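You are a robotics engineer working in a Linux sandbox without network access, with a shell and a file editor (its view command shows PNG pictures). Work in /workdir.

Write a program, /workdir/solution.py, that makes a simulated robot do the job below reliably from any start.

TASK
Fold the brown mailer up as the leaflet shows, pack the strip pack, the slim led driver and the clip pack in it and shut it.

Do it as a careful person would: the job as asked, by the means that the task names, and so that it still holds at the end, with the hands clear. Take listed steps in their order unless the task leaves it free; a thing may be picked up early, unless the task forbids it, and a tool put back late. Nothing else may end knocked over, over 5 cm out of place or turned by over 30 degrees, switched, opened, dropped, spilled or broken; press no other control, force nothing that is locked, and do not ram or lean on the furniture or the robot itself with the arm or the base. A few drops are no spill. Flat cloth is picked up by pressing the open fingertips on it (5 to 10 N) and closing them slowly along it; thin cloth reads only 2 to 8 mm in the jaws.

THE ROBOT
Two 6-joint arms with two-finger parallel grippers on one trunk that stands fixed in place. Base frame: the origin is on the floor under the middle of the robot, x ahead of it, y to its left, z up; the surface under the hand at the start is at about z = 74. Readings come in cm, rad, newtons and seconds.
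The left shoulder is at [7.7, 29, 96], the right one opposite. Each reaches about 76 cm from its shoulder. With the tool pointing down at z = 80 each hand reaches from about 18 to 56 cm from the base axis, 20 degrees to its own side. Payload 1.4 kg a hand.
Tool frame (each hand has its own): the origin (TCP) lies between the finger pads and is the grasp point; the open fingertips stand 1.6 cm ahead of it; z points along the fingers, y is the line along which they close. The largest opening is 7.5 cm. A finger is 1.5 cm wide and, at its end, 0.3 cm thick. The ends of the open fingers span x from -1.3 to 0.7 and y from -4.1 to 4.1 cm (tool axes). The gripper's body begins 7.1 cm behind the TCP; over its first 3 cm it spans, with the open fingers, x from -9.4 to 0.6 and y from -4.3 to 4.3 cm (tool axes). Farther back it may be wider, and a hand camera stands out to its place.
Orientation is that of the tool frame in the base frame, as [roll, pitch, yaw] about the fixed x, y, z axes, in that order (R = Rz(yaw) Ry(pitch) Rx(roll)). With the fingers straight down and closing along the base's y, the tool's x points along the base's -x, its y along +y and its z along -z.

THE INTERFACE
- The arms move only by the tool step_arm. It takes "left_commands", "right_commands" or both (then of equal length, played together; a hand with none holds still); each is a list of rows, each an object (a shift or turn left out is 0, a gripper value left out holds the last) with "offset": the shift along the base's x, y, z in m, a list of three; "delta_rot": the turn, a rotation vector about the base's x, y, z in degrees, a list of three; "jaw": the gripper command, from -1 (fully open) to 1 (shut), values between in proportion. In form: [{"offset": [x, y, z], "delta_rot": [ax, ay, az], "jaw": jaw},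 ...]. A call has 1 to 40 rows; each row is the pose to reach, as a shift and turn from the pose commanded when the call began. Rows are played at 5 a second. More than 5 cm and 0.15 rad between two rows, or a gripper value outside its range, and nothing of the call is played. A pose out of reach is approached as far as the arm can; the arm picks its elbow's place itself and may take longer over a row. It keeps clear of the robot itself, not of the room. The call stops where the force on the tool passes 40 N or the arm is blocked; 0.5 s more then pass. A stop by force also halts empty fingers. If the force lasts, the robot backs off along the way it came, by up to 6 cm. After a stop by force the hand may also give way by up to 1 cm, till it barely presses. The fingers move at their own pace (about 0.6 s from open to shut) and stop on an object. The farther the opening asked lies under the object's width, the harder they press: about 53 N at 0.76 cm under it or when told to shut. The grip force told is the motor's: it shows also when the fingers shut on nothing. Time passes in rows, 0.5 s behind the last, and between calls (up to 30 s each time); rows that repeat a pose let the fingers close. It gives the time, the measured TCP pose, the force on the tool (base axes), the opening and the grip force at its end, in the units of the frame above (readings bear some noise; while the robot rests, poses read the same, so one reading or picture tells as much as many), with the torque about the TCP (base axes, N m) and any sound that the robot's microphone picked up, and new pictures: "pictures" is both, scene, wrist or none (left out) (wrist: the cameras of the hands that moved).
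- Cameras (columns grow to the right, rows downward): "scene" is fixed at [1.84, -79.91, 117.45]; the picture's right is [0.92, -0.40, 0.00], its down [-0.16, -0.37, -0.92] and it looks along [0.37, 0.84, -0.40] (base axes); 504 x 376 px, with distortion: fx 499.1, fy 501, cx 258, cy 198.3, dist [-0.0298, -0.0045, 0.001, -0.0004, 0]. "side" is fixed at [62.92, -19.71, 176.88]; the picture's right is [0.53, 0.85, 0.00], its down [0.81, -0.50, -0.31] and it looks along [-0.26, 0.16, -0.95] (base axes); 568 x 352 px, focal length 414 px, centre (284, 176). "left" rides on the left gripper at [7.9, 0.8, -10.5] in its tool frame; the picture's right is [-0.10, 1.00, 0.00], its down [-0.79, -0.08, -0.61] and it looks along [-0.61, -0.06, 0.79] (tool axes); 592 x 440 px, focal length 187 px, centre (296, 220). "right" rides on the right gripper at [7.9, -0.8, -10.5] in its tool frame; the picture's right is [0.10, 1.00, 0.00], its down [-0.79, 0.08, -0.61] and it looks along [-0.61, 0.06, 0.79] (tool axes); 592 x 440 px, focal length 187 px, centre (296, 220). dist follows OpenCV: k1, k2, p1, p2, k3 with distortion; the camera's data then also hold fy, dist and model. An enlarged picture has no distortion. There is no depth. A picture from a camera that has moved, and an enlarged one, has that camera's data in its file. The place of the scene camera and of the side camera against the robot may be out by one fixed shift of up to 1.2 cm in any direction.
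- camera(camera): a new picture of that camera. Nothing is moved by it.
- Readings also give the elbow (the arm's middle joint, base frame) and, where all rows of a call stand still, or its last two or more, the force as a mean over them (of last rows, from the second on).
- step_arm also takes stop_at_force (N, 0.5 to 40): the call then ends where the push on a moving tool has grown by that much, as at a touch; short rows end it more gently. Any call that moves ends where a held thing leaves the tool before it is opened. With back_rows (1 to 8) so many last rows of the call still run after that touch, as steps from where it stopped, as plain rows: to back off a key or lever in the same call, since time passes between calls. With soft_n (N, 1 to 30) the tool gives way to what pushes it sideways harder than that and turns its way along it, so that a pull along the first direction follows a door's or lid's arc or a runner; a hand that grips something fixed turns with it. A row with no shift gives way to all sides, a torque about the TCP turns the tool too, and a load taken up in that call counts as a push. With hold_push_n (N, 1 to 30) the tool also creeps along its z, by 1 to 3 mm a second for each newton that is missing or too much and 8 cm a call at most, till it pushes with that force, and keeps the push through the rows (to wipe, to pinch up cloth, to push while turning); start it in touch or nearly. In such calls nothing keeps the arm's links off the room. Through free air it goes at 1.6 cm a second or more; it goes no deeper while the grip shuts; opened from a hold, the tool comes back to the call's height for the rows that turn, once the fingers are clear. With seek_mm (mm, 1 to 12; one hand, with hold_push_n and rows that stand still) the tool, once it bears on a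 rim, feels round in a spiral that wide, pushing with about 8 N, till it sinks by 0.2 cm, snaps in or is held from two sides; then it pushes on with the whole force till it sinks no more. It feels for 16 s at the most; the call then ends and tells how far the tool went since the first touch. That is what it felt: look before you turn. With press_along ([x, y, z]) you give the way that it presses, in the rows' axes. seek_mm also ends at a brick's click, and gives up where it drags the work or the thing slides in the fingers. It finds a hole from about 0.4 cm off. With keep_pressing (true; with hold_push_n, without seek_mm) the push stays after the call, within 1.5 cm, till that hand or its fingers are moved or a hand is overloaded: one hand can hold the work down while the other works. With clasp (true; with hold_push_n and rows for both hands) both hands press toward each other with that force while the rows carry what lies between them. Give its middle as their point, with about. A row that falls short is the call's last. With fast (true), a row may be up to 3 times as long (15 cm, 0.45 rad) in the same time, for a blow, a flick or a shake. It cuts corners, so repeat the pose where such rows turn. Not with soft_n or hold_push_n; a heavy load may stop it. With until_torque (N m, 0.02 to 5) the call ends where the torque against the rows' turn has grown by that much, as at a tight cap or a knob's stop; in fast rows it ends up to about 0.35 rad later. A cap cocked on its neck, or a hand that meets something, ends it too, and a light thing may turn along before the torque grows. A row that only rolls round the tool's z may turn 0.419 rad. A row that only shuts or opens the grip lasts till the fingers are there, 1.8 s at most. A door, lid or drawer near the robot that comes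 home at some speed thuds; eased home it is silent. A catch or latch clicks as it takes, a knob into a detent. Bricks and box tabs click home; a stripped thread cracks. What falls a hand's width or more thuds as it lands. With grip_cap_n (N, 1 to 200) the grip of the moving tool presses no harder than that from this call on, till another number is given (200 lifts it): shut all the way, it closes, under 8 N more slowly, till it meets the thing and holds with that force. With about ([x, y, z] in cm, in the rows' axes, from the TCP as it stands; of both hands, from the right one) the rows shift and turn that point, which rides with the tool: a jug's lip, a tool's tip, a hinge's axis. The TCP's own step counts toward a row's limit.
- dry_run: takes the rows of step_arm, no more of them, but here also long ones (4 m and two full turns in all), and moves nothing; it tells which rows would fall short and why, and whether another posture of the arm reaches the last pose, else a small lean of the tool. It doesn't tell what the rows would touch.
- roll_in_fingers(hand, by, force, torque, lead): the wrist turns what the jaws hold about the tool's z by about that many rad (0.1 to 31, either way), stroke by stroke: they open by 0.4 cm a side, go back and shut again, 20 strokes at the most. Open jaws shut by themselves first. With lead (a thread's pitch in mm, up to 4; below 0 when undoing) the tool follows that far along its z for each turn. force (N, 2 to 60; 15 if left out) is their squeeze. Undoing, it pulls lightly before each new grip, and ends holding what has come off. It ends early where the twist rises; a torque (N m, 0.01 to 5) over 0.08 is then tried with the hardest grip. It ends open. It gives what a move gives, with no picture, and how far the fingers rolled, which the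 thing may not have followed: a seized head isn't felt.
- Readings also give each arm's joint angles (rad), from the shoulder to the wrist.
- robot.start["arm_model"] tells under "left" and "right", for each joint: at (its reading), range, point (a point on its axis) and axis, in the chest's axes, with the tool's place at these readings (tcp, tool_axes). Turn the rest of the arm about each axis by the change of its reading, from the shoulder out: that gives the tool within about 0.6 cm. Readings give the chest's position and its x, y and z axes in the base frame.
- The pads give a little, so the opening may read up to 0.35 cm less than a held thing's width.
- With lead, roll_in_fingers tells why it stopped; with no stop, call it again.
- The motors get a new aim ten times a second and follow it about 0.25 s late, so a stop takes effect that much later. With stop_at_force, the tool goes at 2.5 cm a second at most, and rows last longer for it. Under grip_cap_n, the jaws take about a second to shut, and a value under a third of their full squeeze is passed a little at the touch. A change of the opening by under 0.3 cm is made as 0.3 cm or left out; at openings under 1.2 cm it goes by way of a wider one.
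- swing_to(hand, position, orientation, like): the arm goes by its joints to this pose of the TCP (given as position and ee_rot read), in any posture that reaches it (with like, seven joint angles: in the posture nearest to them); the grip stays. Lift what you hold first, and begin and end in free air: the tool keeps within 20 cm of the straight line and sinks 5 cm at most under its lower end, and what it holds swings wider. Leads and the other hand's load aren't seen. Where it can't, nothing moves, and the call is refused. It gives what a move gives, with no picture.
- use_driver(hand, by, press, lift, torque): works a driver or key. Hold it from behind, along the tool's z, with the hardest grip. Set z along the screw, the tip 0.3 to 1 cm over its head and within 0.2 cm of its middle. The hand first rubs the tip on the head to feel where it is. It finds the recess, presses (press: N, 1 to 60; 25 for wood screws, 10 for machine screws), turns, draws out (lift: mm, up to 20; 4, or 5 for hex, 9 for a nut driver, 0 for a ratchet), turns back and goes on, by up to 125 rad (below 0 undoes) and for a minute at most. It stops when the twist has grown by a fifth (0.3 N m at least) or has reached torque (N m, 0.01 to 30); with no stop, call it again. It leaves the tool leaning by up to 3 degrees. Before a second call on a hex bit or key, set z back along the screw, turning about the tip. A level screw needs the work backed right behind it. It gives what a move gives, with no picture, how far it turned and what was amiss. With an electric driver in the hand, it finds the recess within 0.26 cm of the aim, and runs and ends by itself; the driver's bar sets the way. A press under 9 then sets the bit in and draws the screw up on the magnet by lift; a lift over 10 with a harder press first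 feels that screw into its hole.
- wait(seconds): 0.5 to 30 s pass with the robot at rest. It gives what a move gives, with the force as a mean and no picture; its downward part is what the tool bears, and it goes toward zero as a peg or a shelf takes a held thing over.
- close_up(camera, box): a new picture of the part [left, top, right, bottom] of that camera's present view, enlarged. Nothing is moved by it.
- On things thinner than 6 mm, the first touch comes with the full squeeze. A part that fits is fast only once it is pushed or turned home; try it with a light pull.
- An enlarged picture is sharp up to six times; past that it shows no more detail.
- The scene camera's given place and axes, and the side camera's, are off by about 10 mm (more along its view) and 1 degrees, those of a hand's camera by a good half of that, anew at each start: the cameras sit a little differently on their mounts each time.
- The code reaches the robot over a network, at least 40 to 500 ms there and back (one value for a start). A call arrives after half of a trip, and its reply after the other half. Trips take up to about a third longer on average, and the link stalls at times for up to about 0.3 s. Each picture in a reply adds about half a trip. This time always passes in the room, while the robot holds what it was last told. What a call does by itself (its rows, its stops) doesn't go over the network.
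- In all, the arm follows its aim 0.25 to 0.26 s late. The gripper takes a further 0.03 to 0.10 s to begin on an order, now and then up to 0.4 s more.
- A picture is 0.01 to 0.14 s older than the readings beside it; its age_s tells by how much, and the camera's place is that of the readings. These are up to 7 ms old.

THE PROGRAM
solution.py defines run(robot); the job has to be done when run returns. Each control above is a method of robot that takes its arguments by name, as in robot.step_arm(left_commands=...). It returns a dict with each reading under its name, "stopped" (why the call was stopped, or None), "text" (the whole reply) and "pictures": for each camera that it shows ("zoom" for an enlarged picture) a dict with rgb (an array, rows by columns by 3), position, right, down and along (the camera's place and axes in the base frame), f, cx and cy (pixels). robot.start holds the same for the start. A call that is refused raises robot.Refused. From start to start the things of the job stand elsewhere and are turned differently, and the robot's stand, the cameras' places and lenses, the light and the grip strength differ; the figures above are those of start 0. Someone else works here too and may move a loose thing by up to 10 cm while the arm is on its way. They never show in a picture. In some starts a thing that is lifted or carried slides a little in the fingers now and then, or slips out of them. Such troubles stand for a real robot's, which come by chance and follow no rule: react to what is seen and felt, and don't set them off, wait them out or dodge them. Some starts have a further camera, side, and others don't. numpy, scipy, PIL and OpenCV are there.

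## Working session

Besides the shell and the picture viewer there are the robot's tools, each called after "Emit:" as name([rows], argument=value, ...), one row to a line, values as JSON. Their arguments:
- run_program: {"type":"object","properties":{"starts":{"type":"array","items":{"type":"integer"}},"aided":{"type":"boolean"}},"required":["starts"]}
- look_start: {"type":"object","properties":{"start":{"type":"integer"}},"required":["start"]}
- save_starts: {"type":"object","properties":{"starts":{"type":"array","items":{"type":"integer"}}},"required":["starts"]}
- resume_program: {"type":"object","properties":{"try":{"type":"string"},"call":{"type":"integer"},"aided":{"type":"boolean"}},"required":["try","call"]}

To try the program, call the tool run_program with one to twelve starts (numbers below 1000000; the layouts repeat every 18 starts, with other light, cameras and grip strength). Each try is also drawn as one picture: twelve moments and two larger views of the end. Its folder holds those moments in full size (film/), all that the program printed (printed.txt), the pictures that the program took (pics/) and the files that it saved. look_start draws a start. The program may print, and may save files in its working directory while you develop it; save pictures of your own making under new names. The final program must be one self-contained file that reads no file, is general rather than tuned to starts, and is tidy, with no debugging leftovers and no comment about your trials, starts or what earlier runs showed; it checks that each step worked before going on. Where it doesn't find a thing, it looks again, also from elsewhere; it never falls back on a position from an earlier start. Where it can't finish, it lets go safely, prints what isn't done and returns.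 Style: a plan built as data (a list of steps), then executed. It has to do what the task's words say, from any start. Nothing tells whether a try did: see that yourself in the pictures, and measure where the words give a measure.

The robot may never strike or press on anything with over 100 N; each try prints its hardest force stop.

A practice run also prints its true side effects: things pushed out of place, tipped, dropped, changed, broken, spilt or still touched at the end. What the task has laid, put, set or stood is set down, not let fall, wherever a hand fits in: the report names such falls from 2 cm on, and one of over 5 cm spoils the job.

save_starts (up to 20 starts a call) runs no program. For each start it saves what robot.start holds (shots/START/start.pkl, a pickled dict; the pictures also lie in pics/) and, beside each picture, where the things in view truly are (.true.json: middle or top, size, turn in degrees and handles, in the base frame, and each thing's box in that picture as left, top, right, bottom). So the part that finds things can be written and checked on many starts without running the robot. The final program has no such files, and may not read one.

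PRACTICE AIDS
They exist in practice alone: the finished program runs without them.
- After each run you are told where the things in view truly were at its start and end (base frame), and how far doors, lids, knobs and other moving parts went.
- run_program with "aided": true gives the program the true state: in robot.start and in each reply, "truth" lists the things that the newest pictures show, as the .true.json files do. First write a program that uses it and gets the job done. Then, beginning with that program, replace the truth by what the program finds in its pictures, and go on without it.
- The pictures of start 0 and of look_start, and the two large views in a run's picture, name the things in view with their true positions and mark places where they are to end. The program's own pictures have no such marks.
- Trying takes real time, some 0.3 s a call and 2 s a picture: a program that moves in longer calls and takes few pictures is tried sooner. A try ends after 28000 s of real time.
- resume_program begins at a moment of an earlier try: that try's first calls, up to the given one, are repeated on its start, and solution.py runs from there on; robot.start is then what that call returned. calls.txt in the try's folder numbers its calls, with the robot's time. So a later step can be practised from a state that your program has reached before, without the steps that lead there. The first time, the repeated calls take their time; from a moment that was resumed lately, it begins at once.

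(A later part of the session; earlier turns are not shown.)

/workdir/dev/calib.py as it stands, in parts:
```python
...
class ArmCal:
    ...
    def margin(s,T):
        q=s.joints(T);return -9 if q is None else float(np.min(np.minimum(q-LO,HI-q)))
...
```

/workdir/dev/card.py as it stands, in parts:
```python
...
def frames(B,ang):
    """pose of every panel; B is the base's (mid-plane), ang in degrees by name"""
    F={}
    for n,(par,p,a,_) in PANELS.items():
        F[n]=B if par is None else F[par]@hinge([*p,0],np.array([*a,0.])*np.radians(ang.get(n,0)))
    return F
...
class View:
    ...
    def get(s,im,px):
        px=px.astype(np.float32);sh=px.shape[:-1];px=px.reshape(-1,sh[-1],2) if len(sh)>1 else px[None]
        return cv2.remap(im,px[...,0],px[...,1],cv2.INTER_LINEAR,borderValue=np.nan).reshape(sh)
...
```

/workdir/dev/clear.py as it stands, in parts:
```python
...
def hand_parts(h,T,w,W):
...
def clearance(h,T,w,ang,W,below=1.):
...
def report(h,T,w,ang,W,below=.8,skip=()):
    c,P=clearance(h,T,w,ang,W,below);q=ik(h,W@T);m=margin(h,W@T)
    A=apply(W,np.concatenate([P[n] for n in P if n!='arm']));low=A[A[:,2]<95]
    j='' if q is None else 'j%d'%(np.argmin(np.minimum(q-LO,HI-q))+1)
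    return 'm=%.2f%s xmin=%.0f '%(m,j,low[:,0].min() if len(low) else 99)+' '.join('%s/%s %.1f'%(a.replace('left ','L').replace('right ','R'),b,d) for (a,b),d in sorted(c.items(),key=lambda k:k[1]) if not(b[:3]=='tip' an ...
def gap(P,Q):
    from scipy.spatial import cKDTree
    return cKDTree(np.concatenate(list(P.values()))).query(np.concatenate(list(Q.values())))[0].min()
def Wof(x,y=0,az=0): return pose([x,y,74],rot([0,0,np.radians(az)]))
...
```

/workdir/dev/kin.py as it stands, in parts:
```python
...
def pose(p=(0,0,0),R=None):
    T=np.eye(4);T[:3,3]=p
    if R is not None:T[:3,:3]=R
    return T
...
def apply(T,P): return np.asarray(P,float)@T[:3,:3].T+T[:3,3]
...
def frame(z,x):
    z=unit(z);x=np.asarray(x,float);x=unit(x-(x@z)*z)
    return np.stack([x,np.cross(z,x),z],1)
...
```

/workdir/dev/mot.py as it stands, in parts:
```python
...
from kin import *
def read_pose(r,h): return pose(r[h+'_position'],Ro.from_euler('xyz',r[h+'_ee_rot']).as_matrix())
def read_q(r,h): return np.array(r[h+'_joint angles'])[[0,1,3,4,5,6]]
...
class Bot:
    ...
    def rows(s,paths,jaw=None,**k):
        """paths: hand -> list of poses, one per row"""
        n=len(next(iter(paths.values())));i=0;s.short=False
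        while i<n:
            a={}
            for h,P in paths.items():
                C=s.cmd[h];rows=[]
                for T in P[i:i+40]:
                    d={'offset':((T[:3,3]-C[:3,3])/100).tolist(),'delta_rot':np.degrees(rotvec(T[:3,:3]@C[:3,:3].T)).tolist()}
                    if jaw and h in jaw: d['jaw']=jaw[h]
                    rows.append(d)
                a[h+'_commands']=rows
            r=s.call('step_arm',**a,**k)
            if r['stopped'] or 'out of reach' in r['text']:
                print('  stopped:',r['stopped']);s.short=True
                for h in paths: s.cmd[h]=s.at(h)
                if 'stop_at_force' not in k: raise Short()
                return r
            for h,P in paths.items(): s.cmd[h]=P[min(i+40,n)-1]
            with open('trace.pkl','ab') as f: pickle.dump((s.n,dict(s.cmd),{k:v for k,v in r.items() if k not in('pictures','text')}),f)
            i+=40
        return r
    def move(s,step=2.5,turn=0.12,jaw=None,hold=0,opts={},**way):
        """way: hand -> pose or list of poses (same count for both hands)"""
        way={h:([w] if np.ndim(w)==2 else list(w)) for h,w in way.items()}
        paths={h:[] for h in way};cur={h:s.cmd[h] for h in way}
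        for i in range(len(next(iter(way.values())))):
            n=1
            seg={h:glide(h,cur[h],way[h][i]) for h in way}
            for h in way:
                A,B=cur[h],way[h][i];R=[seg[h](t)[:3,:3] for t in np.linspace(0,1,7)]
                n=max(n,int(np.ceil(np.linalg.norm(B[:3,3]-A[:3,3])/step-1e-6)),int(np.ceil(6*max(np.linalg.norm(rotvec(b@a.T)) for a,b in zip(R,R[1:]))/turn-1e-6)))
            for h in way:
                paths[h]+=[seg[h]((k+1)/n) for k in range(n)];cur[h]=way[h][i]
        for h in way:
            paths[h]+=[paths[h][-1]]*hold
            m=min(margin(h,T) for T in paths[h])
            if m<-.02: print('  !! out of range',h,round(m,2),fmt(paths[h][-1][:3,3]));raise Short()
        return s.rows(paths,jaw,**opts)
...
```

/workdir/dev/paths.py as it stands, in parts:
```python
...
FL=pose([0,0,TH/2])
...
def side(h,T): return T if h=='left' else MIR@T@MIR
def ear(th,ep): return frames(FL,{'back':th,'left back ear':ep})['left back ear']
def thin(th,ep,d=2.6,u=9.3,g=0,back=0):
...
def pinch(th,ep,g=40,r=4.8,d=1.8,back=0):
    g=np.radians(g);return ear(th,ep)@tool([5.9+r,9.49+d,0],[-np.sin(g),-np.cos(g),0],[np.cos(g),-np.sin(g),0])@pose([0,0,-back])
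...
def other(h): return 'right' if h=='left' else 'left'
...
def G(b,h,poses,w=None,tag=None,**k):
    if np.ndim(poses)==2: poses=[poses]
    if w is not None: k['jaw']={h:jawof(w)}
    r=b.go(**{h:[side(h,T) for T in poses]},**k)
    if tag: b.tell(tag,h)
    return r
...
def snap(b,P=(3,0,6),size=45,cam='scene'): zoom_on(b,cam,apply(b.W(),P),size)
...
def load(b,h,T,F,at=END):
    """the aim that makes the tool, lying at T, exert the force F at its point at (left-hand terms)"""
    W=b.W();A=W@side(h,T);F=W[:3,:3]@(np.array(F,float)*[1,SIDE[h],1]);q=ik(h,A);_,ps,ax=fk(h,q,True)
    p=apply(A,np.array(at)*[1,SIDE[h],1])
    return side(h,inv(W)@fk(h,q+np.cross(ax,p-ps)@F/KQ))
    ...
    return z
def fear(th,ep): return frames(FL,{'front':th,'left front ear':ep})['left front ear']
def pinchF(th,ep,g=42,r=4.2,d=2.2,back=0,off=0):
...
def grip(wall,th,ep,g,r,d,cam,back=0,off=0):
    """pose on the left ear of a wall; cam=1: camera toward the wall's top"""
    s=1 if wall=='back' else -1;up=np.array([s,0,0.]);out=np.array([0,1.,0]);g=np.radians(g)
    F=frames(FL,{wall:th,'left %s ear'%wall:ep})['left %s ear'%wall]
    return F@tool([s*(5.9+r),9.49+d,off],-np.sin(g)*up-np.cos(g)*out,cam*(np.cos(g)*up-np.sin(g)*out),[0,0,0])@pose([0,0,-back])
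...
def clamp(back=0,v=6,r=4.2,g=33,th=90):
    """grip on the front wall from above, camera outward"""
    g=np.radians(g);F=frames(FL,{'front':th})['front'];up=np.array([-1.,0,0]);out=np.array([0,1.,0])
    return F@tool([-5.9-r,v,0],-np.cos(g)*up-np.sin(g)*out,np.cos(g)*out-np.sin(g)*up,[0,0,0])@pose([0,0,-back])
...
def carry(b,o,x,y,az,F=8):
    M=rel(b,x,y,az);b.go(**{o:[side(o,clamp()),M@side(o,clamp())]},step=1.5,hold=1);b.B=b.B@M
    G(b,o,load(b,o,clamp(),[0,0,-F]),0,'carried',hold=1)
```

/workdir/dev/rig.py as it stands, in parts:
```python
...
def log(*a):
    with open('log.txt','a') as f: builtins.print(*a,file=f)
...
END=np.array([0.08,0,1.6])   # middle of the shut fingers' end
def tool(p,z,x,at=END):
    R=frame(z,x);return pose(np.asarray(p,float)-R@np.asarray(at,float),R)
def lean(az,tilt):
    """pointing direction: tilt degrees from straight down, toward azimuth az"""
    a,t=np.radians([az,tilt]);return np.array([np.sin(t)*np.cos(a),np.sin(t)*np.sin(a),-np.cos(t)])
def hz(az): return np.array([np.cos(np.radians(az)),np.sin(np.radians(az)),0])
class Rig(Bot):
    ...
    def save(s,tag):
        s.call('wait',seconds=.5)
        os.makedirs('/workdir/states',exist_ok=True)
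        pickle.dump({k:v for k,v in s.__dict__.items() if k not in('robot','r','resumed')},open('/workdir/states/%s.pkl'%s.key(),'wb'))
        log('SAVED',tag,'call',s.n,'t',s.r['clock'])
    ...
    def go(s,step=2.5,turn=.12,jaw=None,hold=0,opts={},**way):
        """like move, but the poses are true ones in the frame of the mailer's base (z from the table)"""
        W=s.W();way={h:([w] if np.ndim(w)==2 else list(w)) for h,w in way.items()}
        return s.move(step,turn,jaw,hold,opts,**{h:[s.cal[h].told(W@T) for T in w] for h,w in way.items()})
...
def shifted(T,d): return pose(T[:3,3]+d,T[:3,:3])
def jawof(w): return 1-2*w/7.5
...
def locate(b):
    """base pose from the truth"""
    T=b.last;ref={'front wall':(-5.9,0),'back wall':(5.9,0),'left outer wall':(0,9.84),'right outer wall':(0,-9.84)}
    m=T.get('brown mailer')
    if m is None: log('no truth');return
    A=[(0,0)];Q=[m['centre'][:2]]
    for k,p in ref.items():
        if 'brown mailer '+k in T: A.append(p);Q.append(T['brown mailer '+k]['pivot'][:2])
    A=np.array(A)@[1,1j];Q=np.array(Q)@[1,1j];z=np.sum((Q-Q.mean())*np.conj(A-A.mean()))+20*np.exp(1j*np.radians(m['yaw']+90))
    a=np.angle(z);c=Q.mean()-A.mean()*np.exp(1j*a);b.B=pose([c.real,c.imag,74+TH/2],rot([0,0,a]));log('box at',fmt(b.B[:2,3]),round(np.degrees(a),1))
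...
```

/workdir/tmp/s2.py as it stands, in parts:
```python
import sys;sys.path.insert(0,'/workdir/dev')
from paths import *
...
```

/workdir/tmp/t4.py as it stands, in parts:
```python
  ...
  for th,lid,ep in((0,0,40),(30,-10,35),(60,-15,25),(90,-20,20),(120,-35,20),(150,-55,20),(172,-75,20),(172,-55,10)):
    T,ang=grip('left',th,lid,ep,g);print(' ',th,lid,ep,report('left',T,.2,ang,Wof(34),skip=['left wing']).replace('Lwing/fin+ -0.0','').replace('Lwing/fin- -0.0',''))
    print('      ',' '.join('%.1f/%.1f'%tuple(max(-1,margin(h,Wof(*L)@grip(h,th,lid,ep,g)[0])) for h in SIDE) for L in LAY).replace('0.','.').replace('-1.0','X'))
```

View /workdir/tmp/a.png

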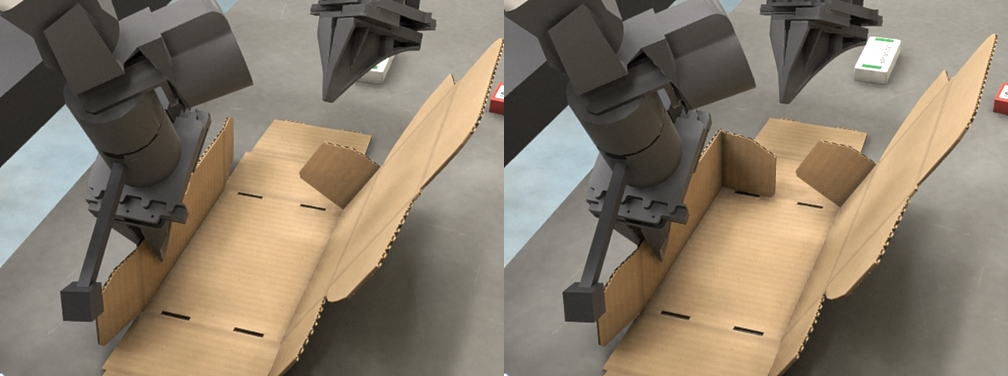

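```bash
cd /workdir
python3 - <<'E'
s=open('/workdir/dev/mot.py').read()
s=s.replace("""                for T in P[i:i+40]:
""","""                for j,T in enumerate(P[i:i+40]):
""").replace("if jaw and h in jaw: d['jaw']=jaw[h]","if jaw and h in jaw: d['jaw']=float(np.clip(jaw[h][i+j] if np.ndim(jaw[h]) else jaw[h],-1,1))")
s=s.replace("paths={h:[] for h in way};cur=","ends=[];paths={h:[] for h in way};cur=").replace("""cur[h]=way[h][i]
""","""cur[h]=way[h][i]
            ends.append(len(paths[h])-1)
        if jaw: jaw={h:(np.interp(np.arange(ends[-1]+1+hold),ends,j) if np.ndim(j) else j) for h,j in jaw.items()}
""")
open('/workdir/dev/mot.py','w').write(s)
s=open('/workdir/dev/paths.py').read()
s=s.replace("k['jaw']={h:jawof(w)}","k['jaw']={h:jawof(np.array(w,float))}")
s+='''
def across(alpha,beta=15):
    """jaws in the v-z plane; alpha: tilt toward -v; beta: forward lean"""
    a,c=np.radians([alpha,beta]);d=np.array([0,-np.sin(a),-np.cos(a)]);U=np.array([1.,0,0])
    return frame(np.cos(c)*d+np.sin(c)*U,-np.cos(c)*U+np.sin(c)*d)
def roller(o,phi,alpha,w,rho=4,u=-2.5):
    F=frames(FL,{'left outer':o,'left top':phi/2,'left inner':phi/2})['left inner'];R=across(alpha)
    p=apply(F,[u,17.21+rho,-.2]);return pose(p-R@[.3,-w/2-.05,1.6],R),F[:3,2]
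def cup(phi,rho=4):
    """tilt and opening that put the outer finger on the upright outer wall"""
    alpha=min(50,(180-phi)/2);p=apply(frames(FL,{'left outer':90,'left top':phi/2,'left inner':phi/2})['left inner'],[0,17.21+rho,-.2])
    return alpha,min(7.4,(10.05-p[1])/np.cos(np.radians(alpha)))
'''
open('/workdir/dev/paths.py','w').write(s)
E
cat > tmp/s3.py <<'E'
import sys;sys.path.insert(0,'/workdir/dev')
from paths import *
from clear import *
W=Wof(40);PH=hand_parts('right',side('right',clamp()),.3,W)
A0={'back':80,'front':90,'left back ear':90,'left front ear':90}
for o,phi in((12,0),(50,0),(90,0),(90,30),(90,60),(90,90),(90,120),(90,150),(90,180)):
    al,w=cup(phi) if phi>=60 else (50,phi/10)
    T,_=roller(o,phi,al,w);A=dict(A0,**{'left outer':o,'left top':phi/2,'left inner':phi/2})
    cl,P=clearance('left',T,w,A,W,1.)
    print(o,phi,round(al),round(w,1),'m%.2f'%margin('left',W@T),'gap%.1f'%gap(P,PH),[(a[-9:],p,round(float(v),1)) for (a,p),v in cl.items() if p[:3]!='tip'])
for th in(55,75,92):
    F=frames(FL,{'back':th})['left wing'];T=tool(apply(F,[17.5,12.5,-.35]),lean(-80,55),hz(180))
    print(th,report('left',T,0,dict(A0,back=th),W,1.))
E
python3 tmp/s3.py
```

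```text
12 0 50 0.0 m0.65 gap24.7 [('eft inner', 'fin+', -0.1), ('eft inner', 'fin-', -0.0)]
50 0 50 0.0 m0.68 gap18.8 [('eft inner', 'fin+', 0.3), ('eft inner', 'fin-', -0.1)]
90 0 50 0.0 m0.78 gap11.1 [('eft inner', 'fin+', 0.7), ('eft inner', 'fin-', 0.5)]
90 30 50 3.0 m0.76 gap9.1 [('eft inner', 'fin-', 0.8)]
90 60 50 6.1 m0.74 gap8.1 [('eft outer', 'fin+', 0.7), ('eft inner', 'fin-', 0.8)]
90 90 45 6.6 m0.76 gap8.6 [('eft outer', 'fin+', 0.7), ('eft inner', 'fin-', 0.6)]
90 120 30 5.0 m0.86 gap8.0 [('front ear', 'fin+', 0.9), ('eft outer', 'fin+', 0.5), ('eft inner', 'fin-', 0.4)]
90 150 15 3.1 m0.98 gap7.6 [('front ear', 'fin+', 0.7), ('eft outer', 'fin+', 0.3), ('eft inner', 'fin-', 0.2)]
90 180 0 1.1 m1.09 gap6.2 [('front ear', 'fin+', 0.5), ('front ear', 'fin-', 0.3), ('eft outer', 'fin+', 0.1), ('eft outer', 'fin-', 0.7), ('left top', 'fin+', 0.1), ('left top', 'fin-', 0.0), ('eft inner', 'fin+', 0.8), ('eft inner', 'fin-', 0.0)]
55 m=0.61j5 xmin=41 Lwing/fin+ -0.1 Lwing/fin- -0.1 Lwing/tip+ -0.1 Lwing/tip- -0.1
75 m=0.61j5 xmin=38 Lwing/fin+ -0.1 Lwing/fin- -0.1 Lwing/tip+ -0.0 Lwing/tip- -0.0
92 m=0.61j5 xmin=34 Lwing/fin- -0.1 Lwing/fin+ -0.1 Lwing/tip- 0.0 Lwing/tip+ 0.0
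```

```bash
cd /workdir && cat >> dev/paths.py <<'E'
def behind(th,back=0,g=25,r=11.5):
    """shut finger lying behind the left wing, its straight edge on it"""
    g=np.radians(g);return frames(FL,{'back':th})['left wing']@tool([5.9+r,12,-.14],[-np.sin(g),-np.cos(g),0],[0,0,1],[.6,0,1.6])@pose([0,0,-back])
def roll_side(b,h,stop=False):
    o=other(h)
    def L(oo,phi,al,w,F):
        T,n=roller(oo,phi,al,w);return load(b,h,T,F*n,[.3,-w/2,1.6])
    S=lambda v,z:pose(np.array([-2.5,v,z])-across(50)@END,across(50))
    b.go(**{o:side(o,shifted(clamp(),[0,0,2.5])),h:side(h,S(27,6))},jaw={h:1},step=3)
    G(b,h,[S(26,.8),S(22,.8)],0,'under',step=1.3)
    b.go(**{o:side(o,load(b,o,clamp(),[0,0,-12])),h:side(h,roller(18,0,50,0)[0])},step=1)
    G(b,h,[L(a,0,50,0,1.2+a/60) for a in(30,45,60,75,90)],0,'outer',step=1.5,hold=1)
    ws=[2,4.4];P=[L(90,20,50,2,3.5),L(90,40,50,4.4,4)]
    for phi in(60,75,90): al,w=cup(phi);ws.append(w+.4);P.append(L(90,phi,al,w+.4,3))
    G(b,h,P,ws,'cup',step=1,hold=1)
    for part in((105,120,135),(150,160),(170,180)):
        ws=[cup(p)[1] for p in part];G(b,h,[roller(90,p,*cup(p))[0] for p in part],ws,'roll %d'%part[-1],step=.6,hold=2);log(b.r[h+'_width'],b.r[h+'_grasp_force'])
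    T=roller(90,180,*cup(180))[0]
    G(b,h,T,0,'squeeze',hold=3);log(b.r[h+'_width'],b.r[h+'_grasp_force'])
    snap(b,(0,6,4))
    G(b,h,T,3,hold=2);G(b,h,T@pose([0,0,-7]),3,'off')
E
cat > solution.py <<'E'
import sys;sys.path.insert(0,'/workdir/dev')
from paths import *
@guarded
def run(b):
    h='left';o=other(h);s=SIDE[h];locate(b)
    G(b,h,[behind(50,7),behind(50)],0,'behind',step=3)
    G(b,h,[behind(t) for t in(65,80,93)],0,'up',step=1.5,hold=1)
    G(b,h,[behind(82),behind(72),behind(72,7)],0,'off',step=2)
    b.save('wall up')
    roll_side(b,h)
    snap(b,(0,6,4));b.save('left side')
E
```

```text
(no output)
```

Emit:
resume_program(try="042_start2", call=105, aided=true)

```text
start 2: the program crashed; ended at 237 s after 0 calls; force stops 0; side effects: mailer front is still touched; picture: runs/043_start2/film.png
truly, at the start (base frame, cm): brown mailer middle [36.3, 6.1, 74.1], turned -97.0 degrees; strip pack middle [26.1, -25.4, 74.8], turned -113.0 degrees; brown mailer inside top [36.7, 6.0, 74.3], turned -97.0 degrees; slim led driver middle [41.6, 39.9, 74.9], turned -89.0 degrees; clip pack middle [58.9, 34.8, 74.8], turned 174.0 degrees; brown mailer right front ear middle [25.9, -4.9, 74.1], turned to -0.0 degrees (shut 90.0, open 0.0); blue plug middle [26.3, 65.8, 74.7], turned -90.0 degrees; brown mailer right outer wall middle [34.8, -7.0, 74.1], turned to -0.0 degrees (shut 90.0, open 0.0); brown mailer right wall top middle [34.4, -10.7, 74.1], turned to 0.0 degrees (shut 90.0, open 0.0); brown mailer right inner wall middle [33.9, -14.3, 74.1], turned to 0.0 degrees (shut 90.0, open 0.0); brown mailer front wall middle [27.2, 7.1, 74.1], turned to 0.0 degrees (shut 90.0, open 0.0); blue test lead middle [40.7,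 65.7, 74.3]; brown mailer right back ear middle [44.0, -7.0, 74.1], turned to 0.0 degrees (shut 90.0, open 0.0); brown mailer back wall middle [45.5, 5.0, 74.1], turned to -0.0 degrees (shut 90.0, open 0.0); brown mailer left front ear middle [28.7, 19.2, 74.1], turned to -0.0 degrees (shut 90.0, open 0.0); brown mailer right lid wing middle [53.3, -7.2, 74.1], turned to 0.0 degrees (shut 90.0, open 0.0)
truly, at the end (base frame, cm): brown mailer middle [39.2, -0.1, 74.1], turned -89.0 degrees; strip pack middle [25.9, -26.6, 74.8], turned -119.0 degrees; brown mailer inside top [39.6, -0.1, 74.3], turned -89.0 degrees; slim led driver middle [41.6, 39.9, 74.9], turned -89.0 degrees; clip pack middle [58.9, 34.8, 74.8], turned 174.0 degrees; brown mailer right front ear middle [32.9, -12.2, 77.4], turned to -12.1 degrees (shut 90.0, open 0.0); brown mailer front wall middle [33.3, -0.1, 77.5], turned to 91.2 degrees (shut 90.0, open 0.0); brown mailer left front ear middle [35.8, 9.3, 77.3], turned to 91.9 degrees (shut 90.0, open 0.0); brown mailer left wall top middle [38.9, 16.8, 74.2], turned to -0.0 degrees (shut 90.0, open 0.0); brown mailer left outer wall middle [39.0, 13.1, 74.2], turned to 0.5 degrees (shut 90.0, open 0.0); brown mailer left back ear middle [44.3, 9.6, 78.3], turned to 87.6 degrees (shut 90.0, open 0.0); brown mailer right outer wall middle [39.3, -13.3, 74.2], turned to 0.5 degrees (shut 90.0, open 0.0); brown mailer left inner wall middle [38.9, 20.4, 74.2], turned to -0.0 degrees (shut 90.0, open 0.0); brown mailer right wall top middle [39.4, -17.0, 74.2], turned to -0.0 degrees (shut 90.0, open 0.0); brown mailer left lid wing middle [51.2, 11.3, 84.9], turned to 0.0 degrees (shut 90.0, open 0.0); brown mailer right back ear middle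 [47.0, -12.1, 76.9], turned to -3.1 degrees (shut 90.0, open 0.0)
truly, parts that move: brown mailer right front ear turns from 90 (shut) to 0 (open) degrees: -0 at the start, -12.1 to -0 on the way, -12.1 at the end; brown mailer right outer wall turns from 90 (shut) to 0 (open) degrees: -0 at the start, -0 to 0.6 on the way, 0.5 at the end; brown mailer right wall top turns from 90 (shut) to 0 (open) degrees: 0 at the start, 0 to 0 on the way, -0 at the end; brown mailer right inner wall turns from 90 (shut) to 0 (open) degrees: 0 at the start, 0 to 0 on the way, -0 at the end; brown mailer front wall turns from 90 (shut) to 0 (open) degrees: 0 at the start, 0 to 91.2 on the way, 91.2 at the end; brown mailer right back ear turns from 90 (shut) to 0 (open) degrees: 0 at the start, -3.1 to 0 on the way, -3.1 at the end; brown mailer back wall turns from 90 (shut) to 0 (open) degrees: -0 at the start, -0 to 74.1 on the way, 59.7 at the end; brown mailer left front ear turns from 90 (shut) to 0 (open) degrees: -0 at the start, -11 to 172 on the way, 91.9 at the end
Traceback (most recent call last):
  File "/workdir/dev/paths.py", line 32, in run
    try: f(b)
         ~^^^
  File "solution.py", line 6, in run
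    G(b,h,[behind(50,7),behind(50)],0,'behind',step=3)
    ~^^^^^^^^^^^^^^^^^^^^^^^^^^^^^^^^^^^^^^^^^^^^^^^^^
  File "/workdir/dev/paths.py", line 24, in G
    r=b.go(**{h:[side(h,T) for T in poses]},**k)
  File "/workdir/dev/rig.py", line 52, in go
    return s.move(step,turn,jaw,hold,opts,**{h:[s.cal[h].told(W@T) for T in w] for h,w in way.items()})
                                                ~~~~~~~~~~~~~^^^^^
  File "/workdir/dev/calib.py", line 33, in told
    def told(s,T): return fk(s.hand,s.joints(T))
                          ~~^^^^^^^^^^^^^^^^^^^^
  File "/workdir/dev/kin.py", line 31, in fk
    T=T@hinge(P[j],A[j]*(q[j]-Q0[j]))
                         ~^^^
TypeError: 'NoneType' object is not subscriptable
```

```bash
cd /workdir && ./L 330; ./P zoom 2 1
```

```text
/workdir/runs/043_start2/
state off by [0.0, 0.02, 0.01, -0.01, -0.03, 0.01, 0.02]
resumed /workdir/states/236.8_37.81_15.43_83.37_32.95_-5.49_78.79.pkl
box at [39.17, -0.08] 0.9
[]Traceback (most recent call last):
  File "<string>", line 6, in <module>
    cv2.imwrite('/workdir/tmp/a.png',mont([cv2.imread(x) for x in f],2,1))
                                     ~~~~^^^^^^^^^^^^^^^^^^^^^^^^^^^^^^^^
  File "/workdir/tmp/mont.py", line 3, in mont
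    h=max(i.shape[0] for i in ims);w=max(i.shape[1] for i in ims)
ValueError: max() iterable argument is empty
```

```bash
cd /workdir && cat > dev/mock.py <<'E'
"""dry check of solution.py from a saved state: python3 dev/mock.py <clock of the state>"""
import sys,os,glob,pickle,runpy,numpy as np
sys.path.insert(0,'/workdir/dev');os.chdir('/workdir/tmp')
from paths import *
import paths,rig
f=sorted(glob.glob('/workdir/states/%s*'%sys.argv[1]),key=os.path.getmtime)[-1];st=pickle.load(open(f,'rb'));k=[float(a) for a in os.path.basename(f)[:-4].split('_')]
class R:
    def __init__(s):
        s.T={h:st['cmd'][h].copy() for h in SIDE};s.w={h:0 for h in SIDE};s.t=k[0];s.start=s.reply();s.start.update(left_position=k[1:4],right_position=k[4:7])
    def reply(s):
        r={'clock':round(s.t,1),'stopped':None,'text':'','pictures':{}}
        for h in SIDE: r.update({h+'_position':s.T[h][:3,3].tolist(),h+'_ee_rot':Ro.from_matrix(s.T[h][:3,:3]).as_euler('xyz').tolist(),h+'_force':[0,0,0],h+'_width':.2,h+'_grasp_force':0})
        return r
    def step_arm(s,**a):
        for h in SIDE:
            rows=a.get(h+'_commands')
            if rows:
                d=rows[-1];s.T[h]=pose(s.T[h][:3,3]+100*np.array(d['offset']),rot(np.radians(d['delta_rot']))@s.T[h][:3,:3]);n=len(rows)
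        s.t+=n*.2+.7;return s.reply()
    def wait(s,seconds): s.t+=seconds;return s.reply()
Rig.save=lambda s,t:None;paths.snap=lambda *a,**k:None;Rig.cam=lambda s,c:None
Rig.tell=lambda s,tag,*h:setattr(s,'tag',tag)
paths.locate=rig.locate=lambda b:None
if os.path.exists('log.txt'): os.remove('log.txt')
r=R();runpy.run_path('/workdir/solution.py')['run'](r)
print('mock time',round(r.t-k[0]),[l.strip() for l in open('log.txt') if '!!' in l or 'ABORT' in l])
E
python3 - <<'E'
s=open('/workdir/dev/paths.py').read()
s=s.replace("""g=np.radians(g);return frames(FL,{'back':th})['left wing']@tool([5.9+r,12,-.14],[-np.sin(g),-np.cos(g),0],[0,0,1],[.6,0,1.6])@pose([0,0,-back])""",
"""return tool(apply(frames(FL,{'back':th})['left wing'],[5.9+r,12,-.14]),lean(-80,65),hz(180),[.6,0,1.6])@pose([0,0,-back])""").replace("g=25,r=11.5","r=11")
open('/workdir/dev/paths.py','w').write(s)
E
sed -i 's/behind(50,7),behind(50)/behind(48,6),behind(48)/' solution.py; python3 dev/mock.py 236.8
```

```text
mock time 30 []
```

Emit:
resume_program(try="042_start2", call=105, aided=true)

```text
start 2: the program ran to its end; ended at 271 s after 19 calls; force stops 0; side effects: mailer front is still touched; mailer left inner is still touched; picture: runs/044_start2/film.png
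truly, at the start (base frame, cm): brown mailer middle [36.3, 6.1, 74.1], turned -97.0 degrees; strip pack middle [26.1, -25.4, 74.8], turned -113.0 degrees; brown mailer inside top [36.7, 6.0, 74.3], turned -97.0 degrees; slim led driver middle [41.6, 39.9, 74.9], turned -89.0 degrees; clip pack middle [58.9, 34.8, 74.8], turned 174.0 degrees; brown mailer right front ear middle [25.9, -4.9, 74.1], turned to -0.0 degrees (shut 90.0, open 0.0); blue plug middle [26.3, 65.8, 74.7], turned -90.0 degrees; brown mailer right outer wall middle [34.8, -7.0, 74.1], turned to -0.0 degrees (shut 90.0, open 0.0); brown mailer right wall top middle [34.4, -10.7, 74.1], turned to 0.0 degrees (shut 90.0, open 0.0); brown mailer right inner wall middle [33.9, -14.3, 74.1], turned to 0.0 degrees (shut 90.0, open 0.0); brown mailer front wall middle [27.2, 7.1, 74.1], turned to 0.0 degrees (shut 90.0, open 0.0); blue test lead middle [40.7, 65.7, 74.3]; brown mailer right back ear middle [44.0, -7.0, 74.1], turned to 0.0 degrees (shut 90.0, open 0.0); brown mailer back wall middle [45.5, 5.0, 74.1], turned to -0.0 degrees (shut 90.0, open 0.0); brown mailer left front ear middle [28.7, 19.2, 74.1], turned to -0.0 degrees (shut 90.0, open 0.0); brown mailer right lid wing middle [53.3, -7.2, 74.1], turned to 0.0 degrees (shut 90.0, open 0.0)
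truly, at the end (base frame, cm): brown mailer middle [38.4, 0.4, 74.7], turned -89.0 degrees; strip pack middle [25.9, -26.6, 74.8], turned -119.0 degrees; brown mailer inside top [38.8, 0.4, 74.8], turned -89.0 degrees; slim led driver middle [41.6, 39.9, 74.9], turned -89.0 degrees; clip pack middle [58.9, 34.8, 74.8], turned 174.0 degrees; brown mailer left inner wall middle [38.2, 9.4, 82.8], turned to 68.2 degrees (shut 90.0, open 0.0); brown mailer left wall top middle [38.1, 12.7, 81.8], turned to 31.5 degrees (shut 90.0, open 0.0); brown mailer right front ear middle [32.3, -12.0, 77.3], turned to -12.2 degrees (shut 90.0, open 0.0); brown mailer front wall middle [32.6, 0.1, 78.0], turned to 90.9 degrees (shut 90.0, open 0.0); brown mailer left front ear middle [35.0, 9.5, 78.4], turned to 91.8 degrees (shut 90.0, open 0.0); brown mailer left outer wall middle [38.1, 11.5, 78.3], turned to 64.7 degrees (shut 90.0, open 0.0); brown mailer left back ear middle [42.5, 9.9, 79.0], turned to 87.7 degrees (shut 90.0, open 0.0); brown mailer right outer wall middle [38.7, -12.8, 74.2], turned to 2.9 degrees (shut 90.0, open 0.0); brown mailer right wall top middle [38.8, -16.5, 74.1], turned to 1.0 degrees (shut 90.0, open 0.0); brown mailer left lid wing middle [47.6, 11.2, 87.2], turned to 1.4 degrees (shut 90.0, open 0.0); brown mailer right back ear middle [45.7, -11.7, 77.1], turned to -2.6 degrees (shut 90.0, open 0.0)
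truly, parts that move: brown mailer right front ear turns from 90 (shut) to 0 (open) degrees: -0 at the start, -12.2 to -0 on the way, -12.2 at the end; brown mailer right outer wall turns from 90 (shut) to 0 (open) degrees: -0 at the start, -0 to 3.1 on the way, 2.9 at the end; brown mailer right wall top turns from 90 (shut) to 0 (open) degrees: 0 at the start, 0 to 1 on the way, 1 at the end; brown mailer right inner wall turns from 90 (shut) to 0 (open) degrees: 0 at the start, 0 to 0 on the way, -0 at the end; brown mailer front wall turns from 90 (shut) to 0 (open) degrees: 0 at the start, 0 to 91.5 on the way, 90.9 at the end; brown mailer right back ear turns from 90 (shut) to 0 (open) degrees: 0 at the start, -3.1 to 0 on the way, -2.6 at the end; brown mailer back wall turns from 90 (shut) to 0 (open) degrees: -0 at the start, -0 to 92.3 on the way, 72.9 at the end; brown mailer left front ear turns from 90 (shut) to 0 (open) degrees: -0 at the start, -0 to 91.9 on the way, 91.8 at the end
```

```bash
cd /workdir && ./L 330; ./P zoom 2 1
```

```text
/workdir/runs/044_start2/
state off by [0.0, 0.02, 0.01, -0.01, -0.03, 0.01, 0.02]
resumed /workdir/states/236.8_37.81_15.43_83.37_32.95_-5.49_78.79.pkl
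box at [39.17, -0.08] 0.9
behind #106 t=240.1 left [13.86, 12.08, 8.6] lag [-0.02, 0.01, 0.35] F [-0.5, 0.0, 1.7] box [0.0, -0.0, 0.1] 0.0 0 {'Rfe': -12, 'front': 91, 'Lbe': 88, 'Rbe': -3, 'back': 60, 'Lfe': 92}
up #107 t=242.4 left [5.96, 12.12, 11.05] lag [-0.02, 0.04, -0.12] F [4.0, 0.8, -1.6] box [0.0, -0.0, 0.2] 0.0 0 {'Lwing': 5, 'Rfe': -12, 'front': 92, 'Lbe': 88, 'Lfe': 92, 'back': 92, 'Rbe': -3}
off #108 t=244.6 left [8.82, 18.24, 13.35] lag [-0.03, -0.08, -0.2] F [0.7, -1.0, -2.2] box [0.0, -0.0, 0.1] 0.0 0 {'Rfe': -12, 'front': 91, 'Lwing': 2, 'Rbe': -3, 'back': 78, 'Lbe': 88, 'Lfe': 92}
SAVED wall up call 109 t 245.8
under #111 t=250.4 left [-2.34, 22.38, 0.41] lag [0.16, 0.38, -0.39] F [1.3, 4.4, 0.0] box [-0.2, -0.9, 1.4] -1.0 9 {'Rfe': -12, 'front': 81, 'Louter': 3, 'Rbe': -3, 'back': 72, 'Lfe': 92}
outer #113 t=255.5 left [-2.54, 9.85, 11.69] lag [-0.15, 0.05, -0.14] F [-0.2, 2.1, -1.6] box [-0.4, -1.3, 0.1] -2.0 0 {'Linner': 6, 'Rfe': -12, 'front': 91, 'Ltop': 7, 'Lfe': 92, 'Louter': 80, 'Lbe': 88, 'Rbe': -3}
cup #114 t=258.5 left [-2.32, 7.75, 5.28] lag [0.16, -0.65, 0.87] F [-0.0, -0.1, 1.5] box [-0.4, -1.3, 0.1] -2.0 0 {'Ltop': 62, 'Lfe': 92, 'Louter': 90, 'Linner': 14, 'Rfe': -12, 'front': 91, 'Lbe': 99, 'Rbe': -3}
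roll 135 #115 t=260.8 left [-1.98, 7.0, 4.39] lag [0.3, -1.21, 0.75] F [-2.5, 0.9, 6.1] box [-0.4, -1.3, 0.1] -2.0 0 {'Ltop': 39, 'Lfe': 92, 'Linner': 85, 'Louter': 90, 'Rfe': -12, 'front': 91, 'Lbe': 94, 'back': 71}
4.19 1.0
roll 160 #116 t=263.1 left [-2.06, 7.4, 4.22] lag [0.22, -1.49, 1.14] F [-4.0, 6.0, 21.2] box [-0.4, -1.3, 0.1] -2.0 0 {'Ltop': 30, 'Lfe': 92, 'Linner': 109, 'Louter': 90, 'Rfe': -12, 'front': 91, 'Lbe': 89, 'back': 71}
2.88 35.5
roll 180 #117 t=264.6 left [-2.11, 7.56, 4.11] lag [0.18, -2.0, 1.23] F [-2.7, 4.5, 26.2] box [-0.4, -1.3, 0.1] -2.0 0 {'Ltop': 31, 'Linner': 113, 'Lfe': 92, 'Louter': 90, 'Rfe': -12, 'front': 91, 'Lbe': 90, 'back': 72}
2.54 50.0
squeeze #118 t=266.1 left [-2.09, 7.58, 4.11] lag [0.2, -1.97, 1.22] F [-3.6, 3.0, 26.2] box [-0.4, -1.3, 0.1] -2.0 0 {'Ltop': 32, 'Linner': 113, 'Lfe': 92, 'Louter': 90, 'Rfe': -12, 'front': 91, 'Lbe': 89, 'back': 72}
2.54 49.7
  note #122: ['stopped in row 3 (left hand): the held thing left the tool; the commanded pose is now the measured one']
  stopped: stopped in row 3 (left hand): the held thing left the tool; the commanded pose is now the measured one
ABORT
at #122 t=270.1 left [-4.01, 9.5, 9.45] lag [0.0, 0.0, 0.0] F [0.2, 1.0, 0.3] right [-6.46, -5.19, 2.87] lag [0.48, 1.57, 0.95] F [-1.1, -0.6, 4.2] box [-0.8, 0.5, 0.7] 1.0 3 {'Linner': 68, 'Ltop': 32, 'Rfe': -12, 'front': 91, 'Lfe': 92, 'Louter': 65, 'Lbe': 88, 'Router': 3, 'Rbe': -3}
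['163_zoom.png', '167_zoom.png']
```

View /workdir/tmp/a.png

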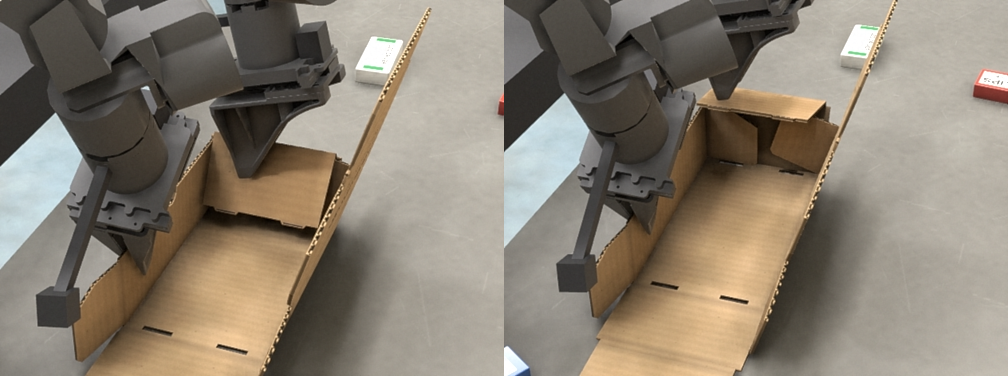

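```bash
cd /workdir && python3 - <<'E'
s=open('/workdir/dev/paths.py').read()
i=s.index('def roll_side')
s=s[:i]+'''def raise_side(b,h):
    o=other(h)
    def L(oo,phi,al,w,F):
        T,n=roller(oo,phi,al,w);return load(b,h,T,F*n,[.3,-w/2,1.6])
    S=lambda v,z:pose(np.array([-2.5,v,z])-across(50)@END,across(50))
    b.go(**{o:side(o,shifted(clamp(),[0,0,2.5])),h:side(h,S(27,6))},jaw={h:1},step=3)
    G(b,h,[S(26,.9),S(22,.9)],0,'under',step=1.3)
    b.go(**{o:side(o,shifted(clamp(),[0,0,-.3])),h:side(h,roller(18,0,50,0)[0])},step=1)
    G(b,h,[L(a,0,50,0,1.2+a/60) for a in(30,45,60,75,90)],0,'outer',step=1.5,hold=1)
    ws=[2,4.4];P=[L(90,20,50,2,3.5),L(90,40,50,4.4,4)]
    for phi in(60,75,90): al,w=cup(phi);ws.append(w+.4);P.append(L(90,phi,al,w+.4,3))
    G(b,h,P,ws,'cup',step=1,hold=1)
def roll(b,h,part):
    ws=[cup(p)[1] for p in part];G(b,h,[roller(90,p,*cup(p))[0] for p in part],ws,'roll %d'%part[-1],step=.6,hold=2);log(b.r[h+'_width'],b.r[h+'_grasp_force'])
def lidback(th,back=0,r=16.5,v=6.5):
    return tool(apply(frames(FL,{'back':th})['lid'],[5.9+r,v,-.14]),lean(-80,65),hz(180),[.6,0,1.6])@pose([0,0,-back])
'''
open('/workdir/dev/paths.py','w').write(s)
E
cat > solution.py <<'E'
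import sys;sys.path.insert(0,'/workdir/dev')
from paths import *
@guarded
def run(b):
    h='left';o=other(h);s=SIDE[h]
    G(b,o,shifted(clamp(),[0,0,-.3]),hold=1);locate(b)
    raise_side(b,h);roll(b,h,(105,120))
    b.save('cupped')
    G(b,o,clamp(),3,hold=2);G(b,o,[clamp(6),shifted(clamp(6),[0,12,3])],3,'free',step=3)
    G(b,o,[shifted(behind(66,6),[-8,4,0]),behind(66,6),behind(66)],0,'behind',step=3)
    G(b,o,[behind(t) for t in(80,91)],0,'up',step=1.5,hold=1)
    for part in((135,150),(160,170),(180,)): roll(b,h,part)
    T=roller(90,180,*cup(180))[0]
    G(b,h,T,0,'squeeze',hold=3);log(b.r[h+'_width'],b.r[h+'_grasp_force'])
    G(b,h,T,4,'open',hold=4);snap(b,(0,6,4))
E
python3 dev/mock.py 245.8
```

```text
mock time 33 []
```

Emit:
resume_program(try="044_start2", call=109, aided=true)

```text
start 2: the program ran to its end; ended at 282 s after 19 calls; force stops 0; side effects: mailer left side is still touched; mailer left inner is still touched; mailer right dust is still touched; picture: runs/045_start2/film.png
truly, at the start (base frame, cm): brown mailer middle [36.3, 6.1, 74.1], turned -97.0 degrees; strip pack middle [26.1, -25.4, 74.8], turned -113.0 degrees; brown mailer inside top [36.7, 6.0, 74.3], turned -97.0 degrees; slim led driver middle [41.6, 39.9, 74.9], turned -89.0 degrees; clip pack middle [58.9, 34.8, 74.8], turned 174.0 degrees; brown mailer right front ear middle [25.9, -4.9, 74.1], turned to -0.0 degrees (shut 90.0, open 0.0); blue plug middle [26.3, 65.8, 74.7], turned -90.0 degrees; brown mailer right outer wall middle [34.8, -7.0, 74.1], turned to -0.0 degrees (shut 90.0, open 0.0); brown mailer right wall top middle [34.4, -10.7, 74.1], turned to 0.0 degrees (shut 90.0, open 0.0); brown mailer right inner wall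 middle [33.9, -14.3, 74.1], turned to 0.0 degrees (shut 90.0, open 0.0); brown mailer front wall middle [27.2, 7.1, 74.1], turned to 0.0 degrees (shut 90.0, open 0.0); blue test lead middle [40.7, 65.7, 74.3]; brown mailer right back ear middle [44.0, -7.0, 74.1], turned to 0.0 degrees (shut 90.0, open 0.0); brown mailer back wall middle [45.5, 5.0, 74.1], turned to -0.0 degrees (shut 90.0, open 0.0); brown mailer left front ear middle [28.7, 19.2, 74.1], turned to -0.0 degrees (shut 90.0, open 0.0); brown mailer right lid wing middle [53.3, -7.2, 74.1], turned to 0.0 degrees (shut 90.0, open 0.0)
truly, at the end (base frame, cm): brown mailer middle [37.7, -0.5, 74.1], turned -100.0 degrees; strip pack middle [24.9, -26.5, 74.8], turned -110.0 degrees; brown mailer inside top [38.1, -0.5, 74.3], turned -100.0 degrees; slim led driver middle [41.6, 39.9, 74.9], turned -89.0 degrees; clip pack middle [58.9, 34.8, 74.8], turned 174.0 degrees; brown mailer right lid wing middle [44.4, -13.1, 86.3], turned to 4.6 degrees (shut 90.0, open 0.0); brown mailer left front ear middle [35.8, 9.5, 77.7], turned to 91.4 degrees (shut 90.0, open 0.0); brown mailer left inner wall middle [39.0, 6.8, 79.0], turned to 106.3 degrees (shut 90.0, open 0.0); brown mailer left outer wall middle [39.5, 9.3, 77.5], turned to 89.2 degrees (shut 90.0, open 0.0); brown mailer left wall top middle [39.4, 9.1, 81.2], turned to 32.9 degrees (shut 90.0, open 0.0); brown mailer left back ear middle [43.6, 8.1, 78.0], turned to 89.3 degrees (shut 90.0, open 0.0); brown mailer front wall middle [31.5, 0.7, 77.4], turned to 83.1 degrees (shut 90.0, open 0.0); brown mailer right back ear middle [42.3, -13.6, 77.2], turned to -3.1 degrees (shut 90.0, open 0.0); brown mailer lid middle [46.6, -2.1, 86.2],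 turned to 3.1 degrees (shut 90.0, open 0.0); brown mailer back wall middle [44.4, -1.7, 77.4], turned to 73.9 degrees (shut 90.0, open 0.0); brown mailer left lid wing middle [48.6, 8.9, 86.2], turned to 1.4 degrees (shut 90.0, open 0.0)
truly, parts that move: brown mailer right front ear turns from 90 (shut) to 0 (open) degrees: -0 at the start, -12.2 to -0 on the way, -12.2 at the end; brown mailer right outer wall turns from 90 (shut) to 0 (open) degrees: -0 at the start, -0 to 0.5 on the way, 0.4 at the end; brown mailer right wall top turns from 90 (shut) to 0 (open) degrees: 0 at the start, 0 to 0 on the way, -0 at the end; brown mailer right inner wall turns from 90 (shut) to 0 (open) degrees: 0 at the start, 0 to 0 on the way, -0 at the end; brown mailer front wall turns from 90 (shut) to 0 (open) degrees: 0 at the start, 0 to 91.5 on the way, 83.1 at the end; brown mailer right back ear turns from 90 (shut) to 0 (open) degrees: 0 at the start, -3.1 to 0 on the way, -3.1 at the end; brown mailer back wall turns from 90 (shut) to 0 (open) degrees: -0 at the start, -0 to 92.3 on the way, 73.9 at the end; brown mailer left front ear turns from 90 (shut) to 0 (open) degrees: -0 at the start, -0 to 92.3 on the way, 91.4 at the end
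```

```bash
cd /workdir && ./L 330; ./P zoom 2 1
```

```text
/workdir/runs/045_start2/
state off by [0.0, 0.01, -0.01, -0.01, 0.0, 0.0, 0.0]
resumed /workdir/states/245.8_47.21_19.99_88.39_33.0_-5.5_78.77.pkl
box at [39.2, -0.07] 0.6
under #112 t=251.2 left [-2.26, 22.41, 0.59] lag [0.24, 0.41, -0.31] F [1.6, 4.9, -1.6] box [-0.2, -0.8, 1.4] -1.0 10 {'Rfe': -12, 'front': 80, 'Louter': 2, 'Rbe': -3, 'back': 72, 'Lfe': 92}
outer #114 t=256.0 left [-2.48, 9.81, 11.67] lag [-0.09, 0.01, -0.15] F [2.3, 0.7, -0.6] box [0.1, -0.2, 0.1] -1.0 0 {'Linner': 6, 'Rfe': -12, 'front': 90, 'Ltop': 7, 'Lfe': 92, 'Louter': 85, 'Lbe': 88, 'Rbe': -3}
cup #115 t=259.0 left [-2.31, 7.8, 5.18] lag [0.16, -0.6, 0.77] F [-1.6, 1.6, 3.9] box [0.1, -0.2, 0.1] -1.0 0 {'Ltop': 61, 'Lfe': 92, 'Louter': 90, 'Linner': 21, 'Rfe': -12, 'front': 90, 'Lbe': 100, 'back': 71}
roll 120 #116 t=260.9 left [-2.19, 7.55, 4.39] lag [0.1, -0.39, 0.29] F [-0.1, 1.9, 2.1] box [0.1, -0.3, 0.1] -2.0 0 {'Lfe': 92, 'Ltop': 44, 'Linner': 73, 'Louter': 90, 'Rfe': -12, 'front': 90, 'Lbe': 95, 'back': 71, 'Rbe': -3}
4.96 1.1
SAVED cupped call 117 t 262.2
free #119 t=265.9 right [-5.84, -20.6, 10.86] lag [0.06, -0.14, -0.12] F [2.1, 0.7, -1.0] box [0.1, -0.3, 0.1] -2.0 0 {'Lfe': 92, 'Ltop': 44, 'Linner': 73, 'Louter': 90, 'Lbe': 95, 'front': 83, 'Rfe': -12, 'back': 71}
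behind #120 t=271.1 right [11.03, -12.14, 10.43] lag [0.02, -0.07, 0.27] F [-0.1, -0.9, 0.9] box [0.1, -0.3, 0.1] -1.0 0 {'Lfe': 92, 'Rwing': 3, 'Ltop': 44, 'Linner': 73, 'Louter': 90, 'Lbe': 95, 'Rbe': -3, 'front': 83, 'back': 71}
up #121 t=272.8 right [6.46, -12.15, 11.05] lag [0.09, -0.07, -0.12] F [3.8, -1.5, -1.9] box [-1.4, -0.7, 0.5] -10.0 2 {'Rwing': 9, 'Lfe': 92, 'Ltop': 43, 'Linner': 76, 'Louter': 90, 'Lbe': 94, 'Rbe': -3, 'front': 83, 'lid': 4, 'back': 72}
roll 150 #122 t=274.7 left [-2.28, 7.79, 4.08] lag [0.01, -0.81, 0.81] F [-3.7, 7.4, 17.5] box [-1.5, -0.9, 0.1] -10.0 0 {'Rwing': 12, 'Lfe': 92, 'Ltop': 31, 'Linner': 105, 'Louter': 89, 'Lbe': 89, 'Rbe': -3, 'front': 83, 'lid': 6, 'back': 72}
3.32 18.9
roll 170 #123 t=276.3 left [-2.25, 7.99, 3.97] lag [0.04, -1.23, 1.02] F [-4.0, 5.7, 23.0] box [-1.5, -0.9, 0.1] -10.0 0 {'Rwing': 10, 'Lfe': 92, 'Ltop': 31, 'Linner': 113, 'Louter': 90, 'Lbe': 89, 'Rbe': -3, 'front': 83, 'lid': 6, 'back': 72}
2.76 49.7
roll 180 #124 t=277.6 left [-2.24, 8.12, 3.93] lag [0.05, -1.43, 1.05] F [-3.4, 3.5, 24.1] box [-1.4, -0.9, 0.1] -10.0 0 {'Rwing': 9, 'Lfe': 92, 'Ltop': 33, 'Linner': 114, 'Louter': 90, 'Lbe': 90, 'Rbe': -3, 'front': 83, 'lid': 6, 'back': 73}
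2.57 53.8
squeeze #125 t=279.1 left [-2.21, 8.18, 3.92] lag [0.08, -1.38, 1.04] F [-3.0, 2.6, 24.6] box [-1.4, -0.9, 0.1] -10.0 0 {'Rwing': 9, 'Lfe': 92, 'Ltop': 34, 'Linner': 114, 'Louter': 90, 'Lbe': 89, 'Rbe': -3, 'front': 83, 'lid': 5, 'back': 73}
2.57 53.6
open #126 t=281.1 left [-2.02, 8.22, 3.48] lag [0.26, -1.34, 0.6] F [-1.1, -0.1, 12.4] box [-1.5, -0.4, 0.1] -11.0 0 {'Rwing': 5, 'Lfe': 91, 'Linner': 106, 'Louter': 89, 'Ltop': 33, 'Lbe': 89, 'front': 83, 'Rbe': -3, 'lid': 3, 'back': 74}
['172_zoom.png']
```

```bash
cd /workdir && python3 - <<'E'
s=open('/workdir/dev/paths.py').read()
s=s.replace('''    G(b,h,[L(a,0,50,0,1.2+a/60) for a in(30,45,60,75,90)],0,'outer',step=1.5,hold=1)
''','''    G(b,h,[L(a,0,50,0,1.2+a/60) for a in(30,45,60,75,90)],0,'outer',step=1.5,hold=1)
def cup_side(b,h):
    def L(oo,phi,al,w,F):
        T,n=roller(oo,phi,al,w);return load(b,h,T,F*n,[.3,-w/2,1.6])
    G(b,h,[L(a,0,50,0,1.2+a/60) for a in(45,60,75,90)],0,'outer',step=1.5,hold=1)
''')
open('/workdir/dev/paths.py','w').write(s)
E
cat > solution.py <<'E'
import sys;sys.path.insert(0,'/workdir/dev')
from paths import *
@guarded
def run(b):
    h='left';o=other(h);s=SIDE[h]
    G(b,o,shifted(clamp(),[0,0,-.3]),hold=1);locate(b)
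    raise_side(b,h);G(b,h,[roller(a,0,50,0)[0] for a in(70,50,30)],0,'back',step=2);locate(b)
    P=lambda th,ep,back=0:pinch(th,ep,46,3.7,2.1,back)
    G(b,o,clamp(),3,hold=2);G(b,o,[clamp(6),shifted(clamp(6),[0,8,3]),P(72,-3,7)],3,'free',step=3)
    G(b,o,P(72,-3),3,'in',step=1.5);G(b,o,P(72,-3),0,hold=2)
    G(b,o,shifted(P(91,-3),[0,0,-.5]),0,'up',step=1,hold=1);locate(b)
    b.save('back held')
    cup_side(b,h)
    for part in((105,120),(135,150),(160,170),(180,)): roll(b,h,part)
    T=roller(90,180,*cup(180))[0]
    G(b,h,T,0,'squeeze',hold=3);log(b.r[h+'_width'],b.r[h+'_grasp_force'])
    G(b,h,T,4,'open',hold=4);snap(b,(0,6,4))
E
python3 dev/mock.py 245.8
```

```text
mock time 42 []
```

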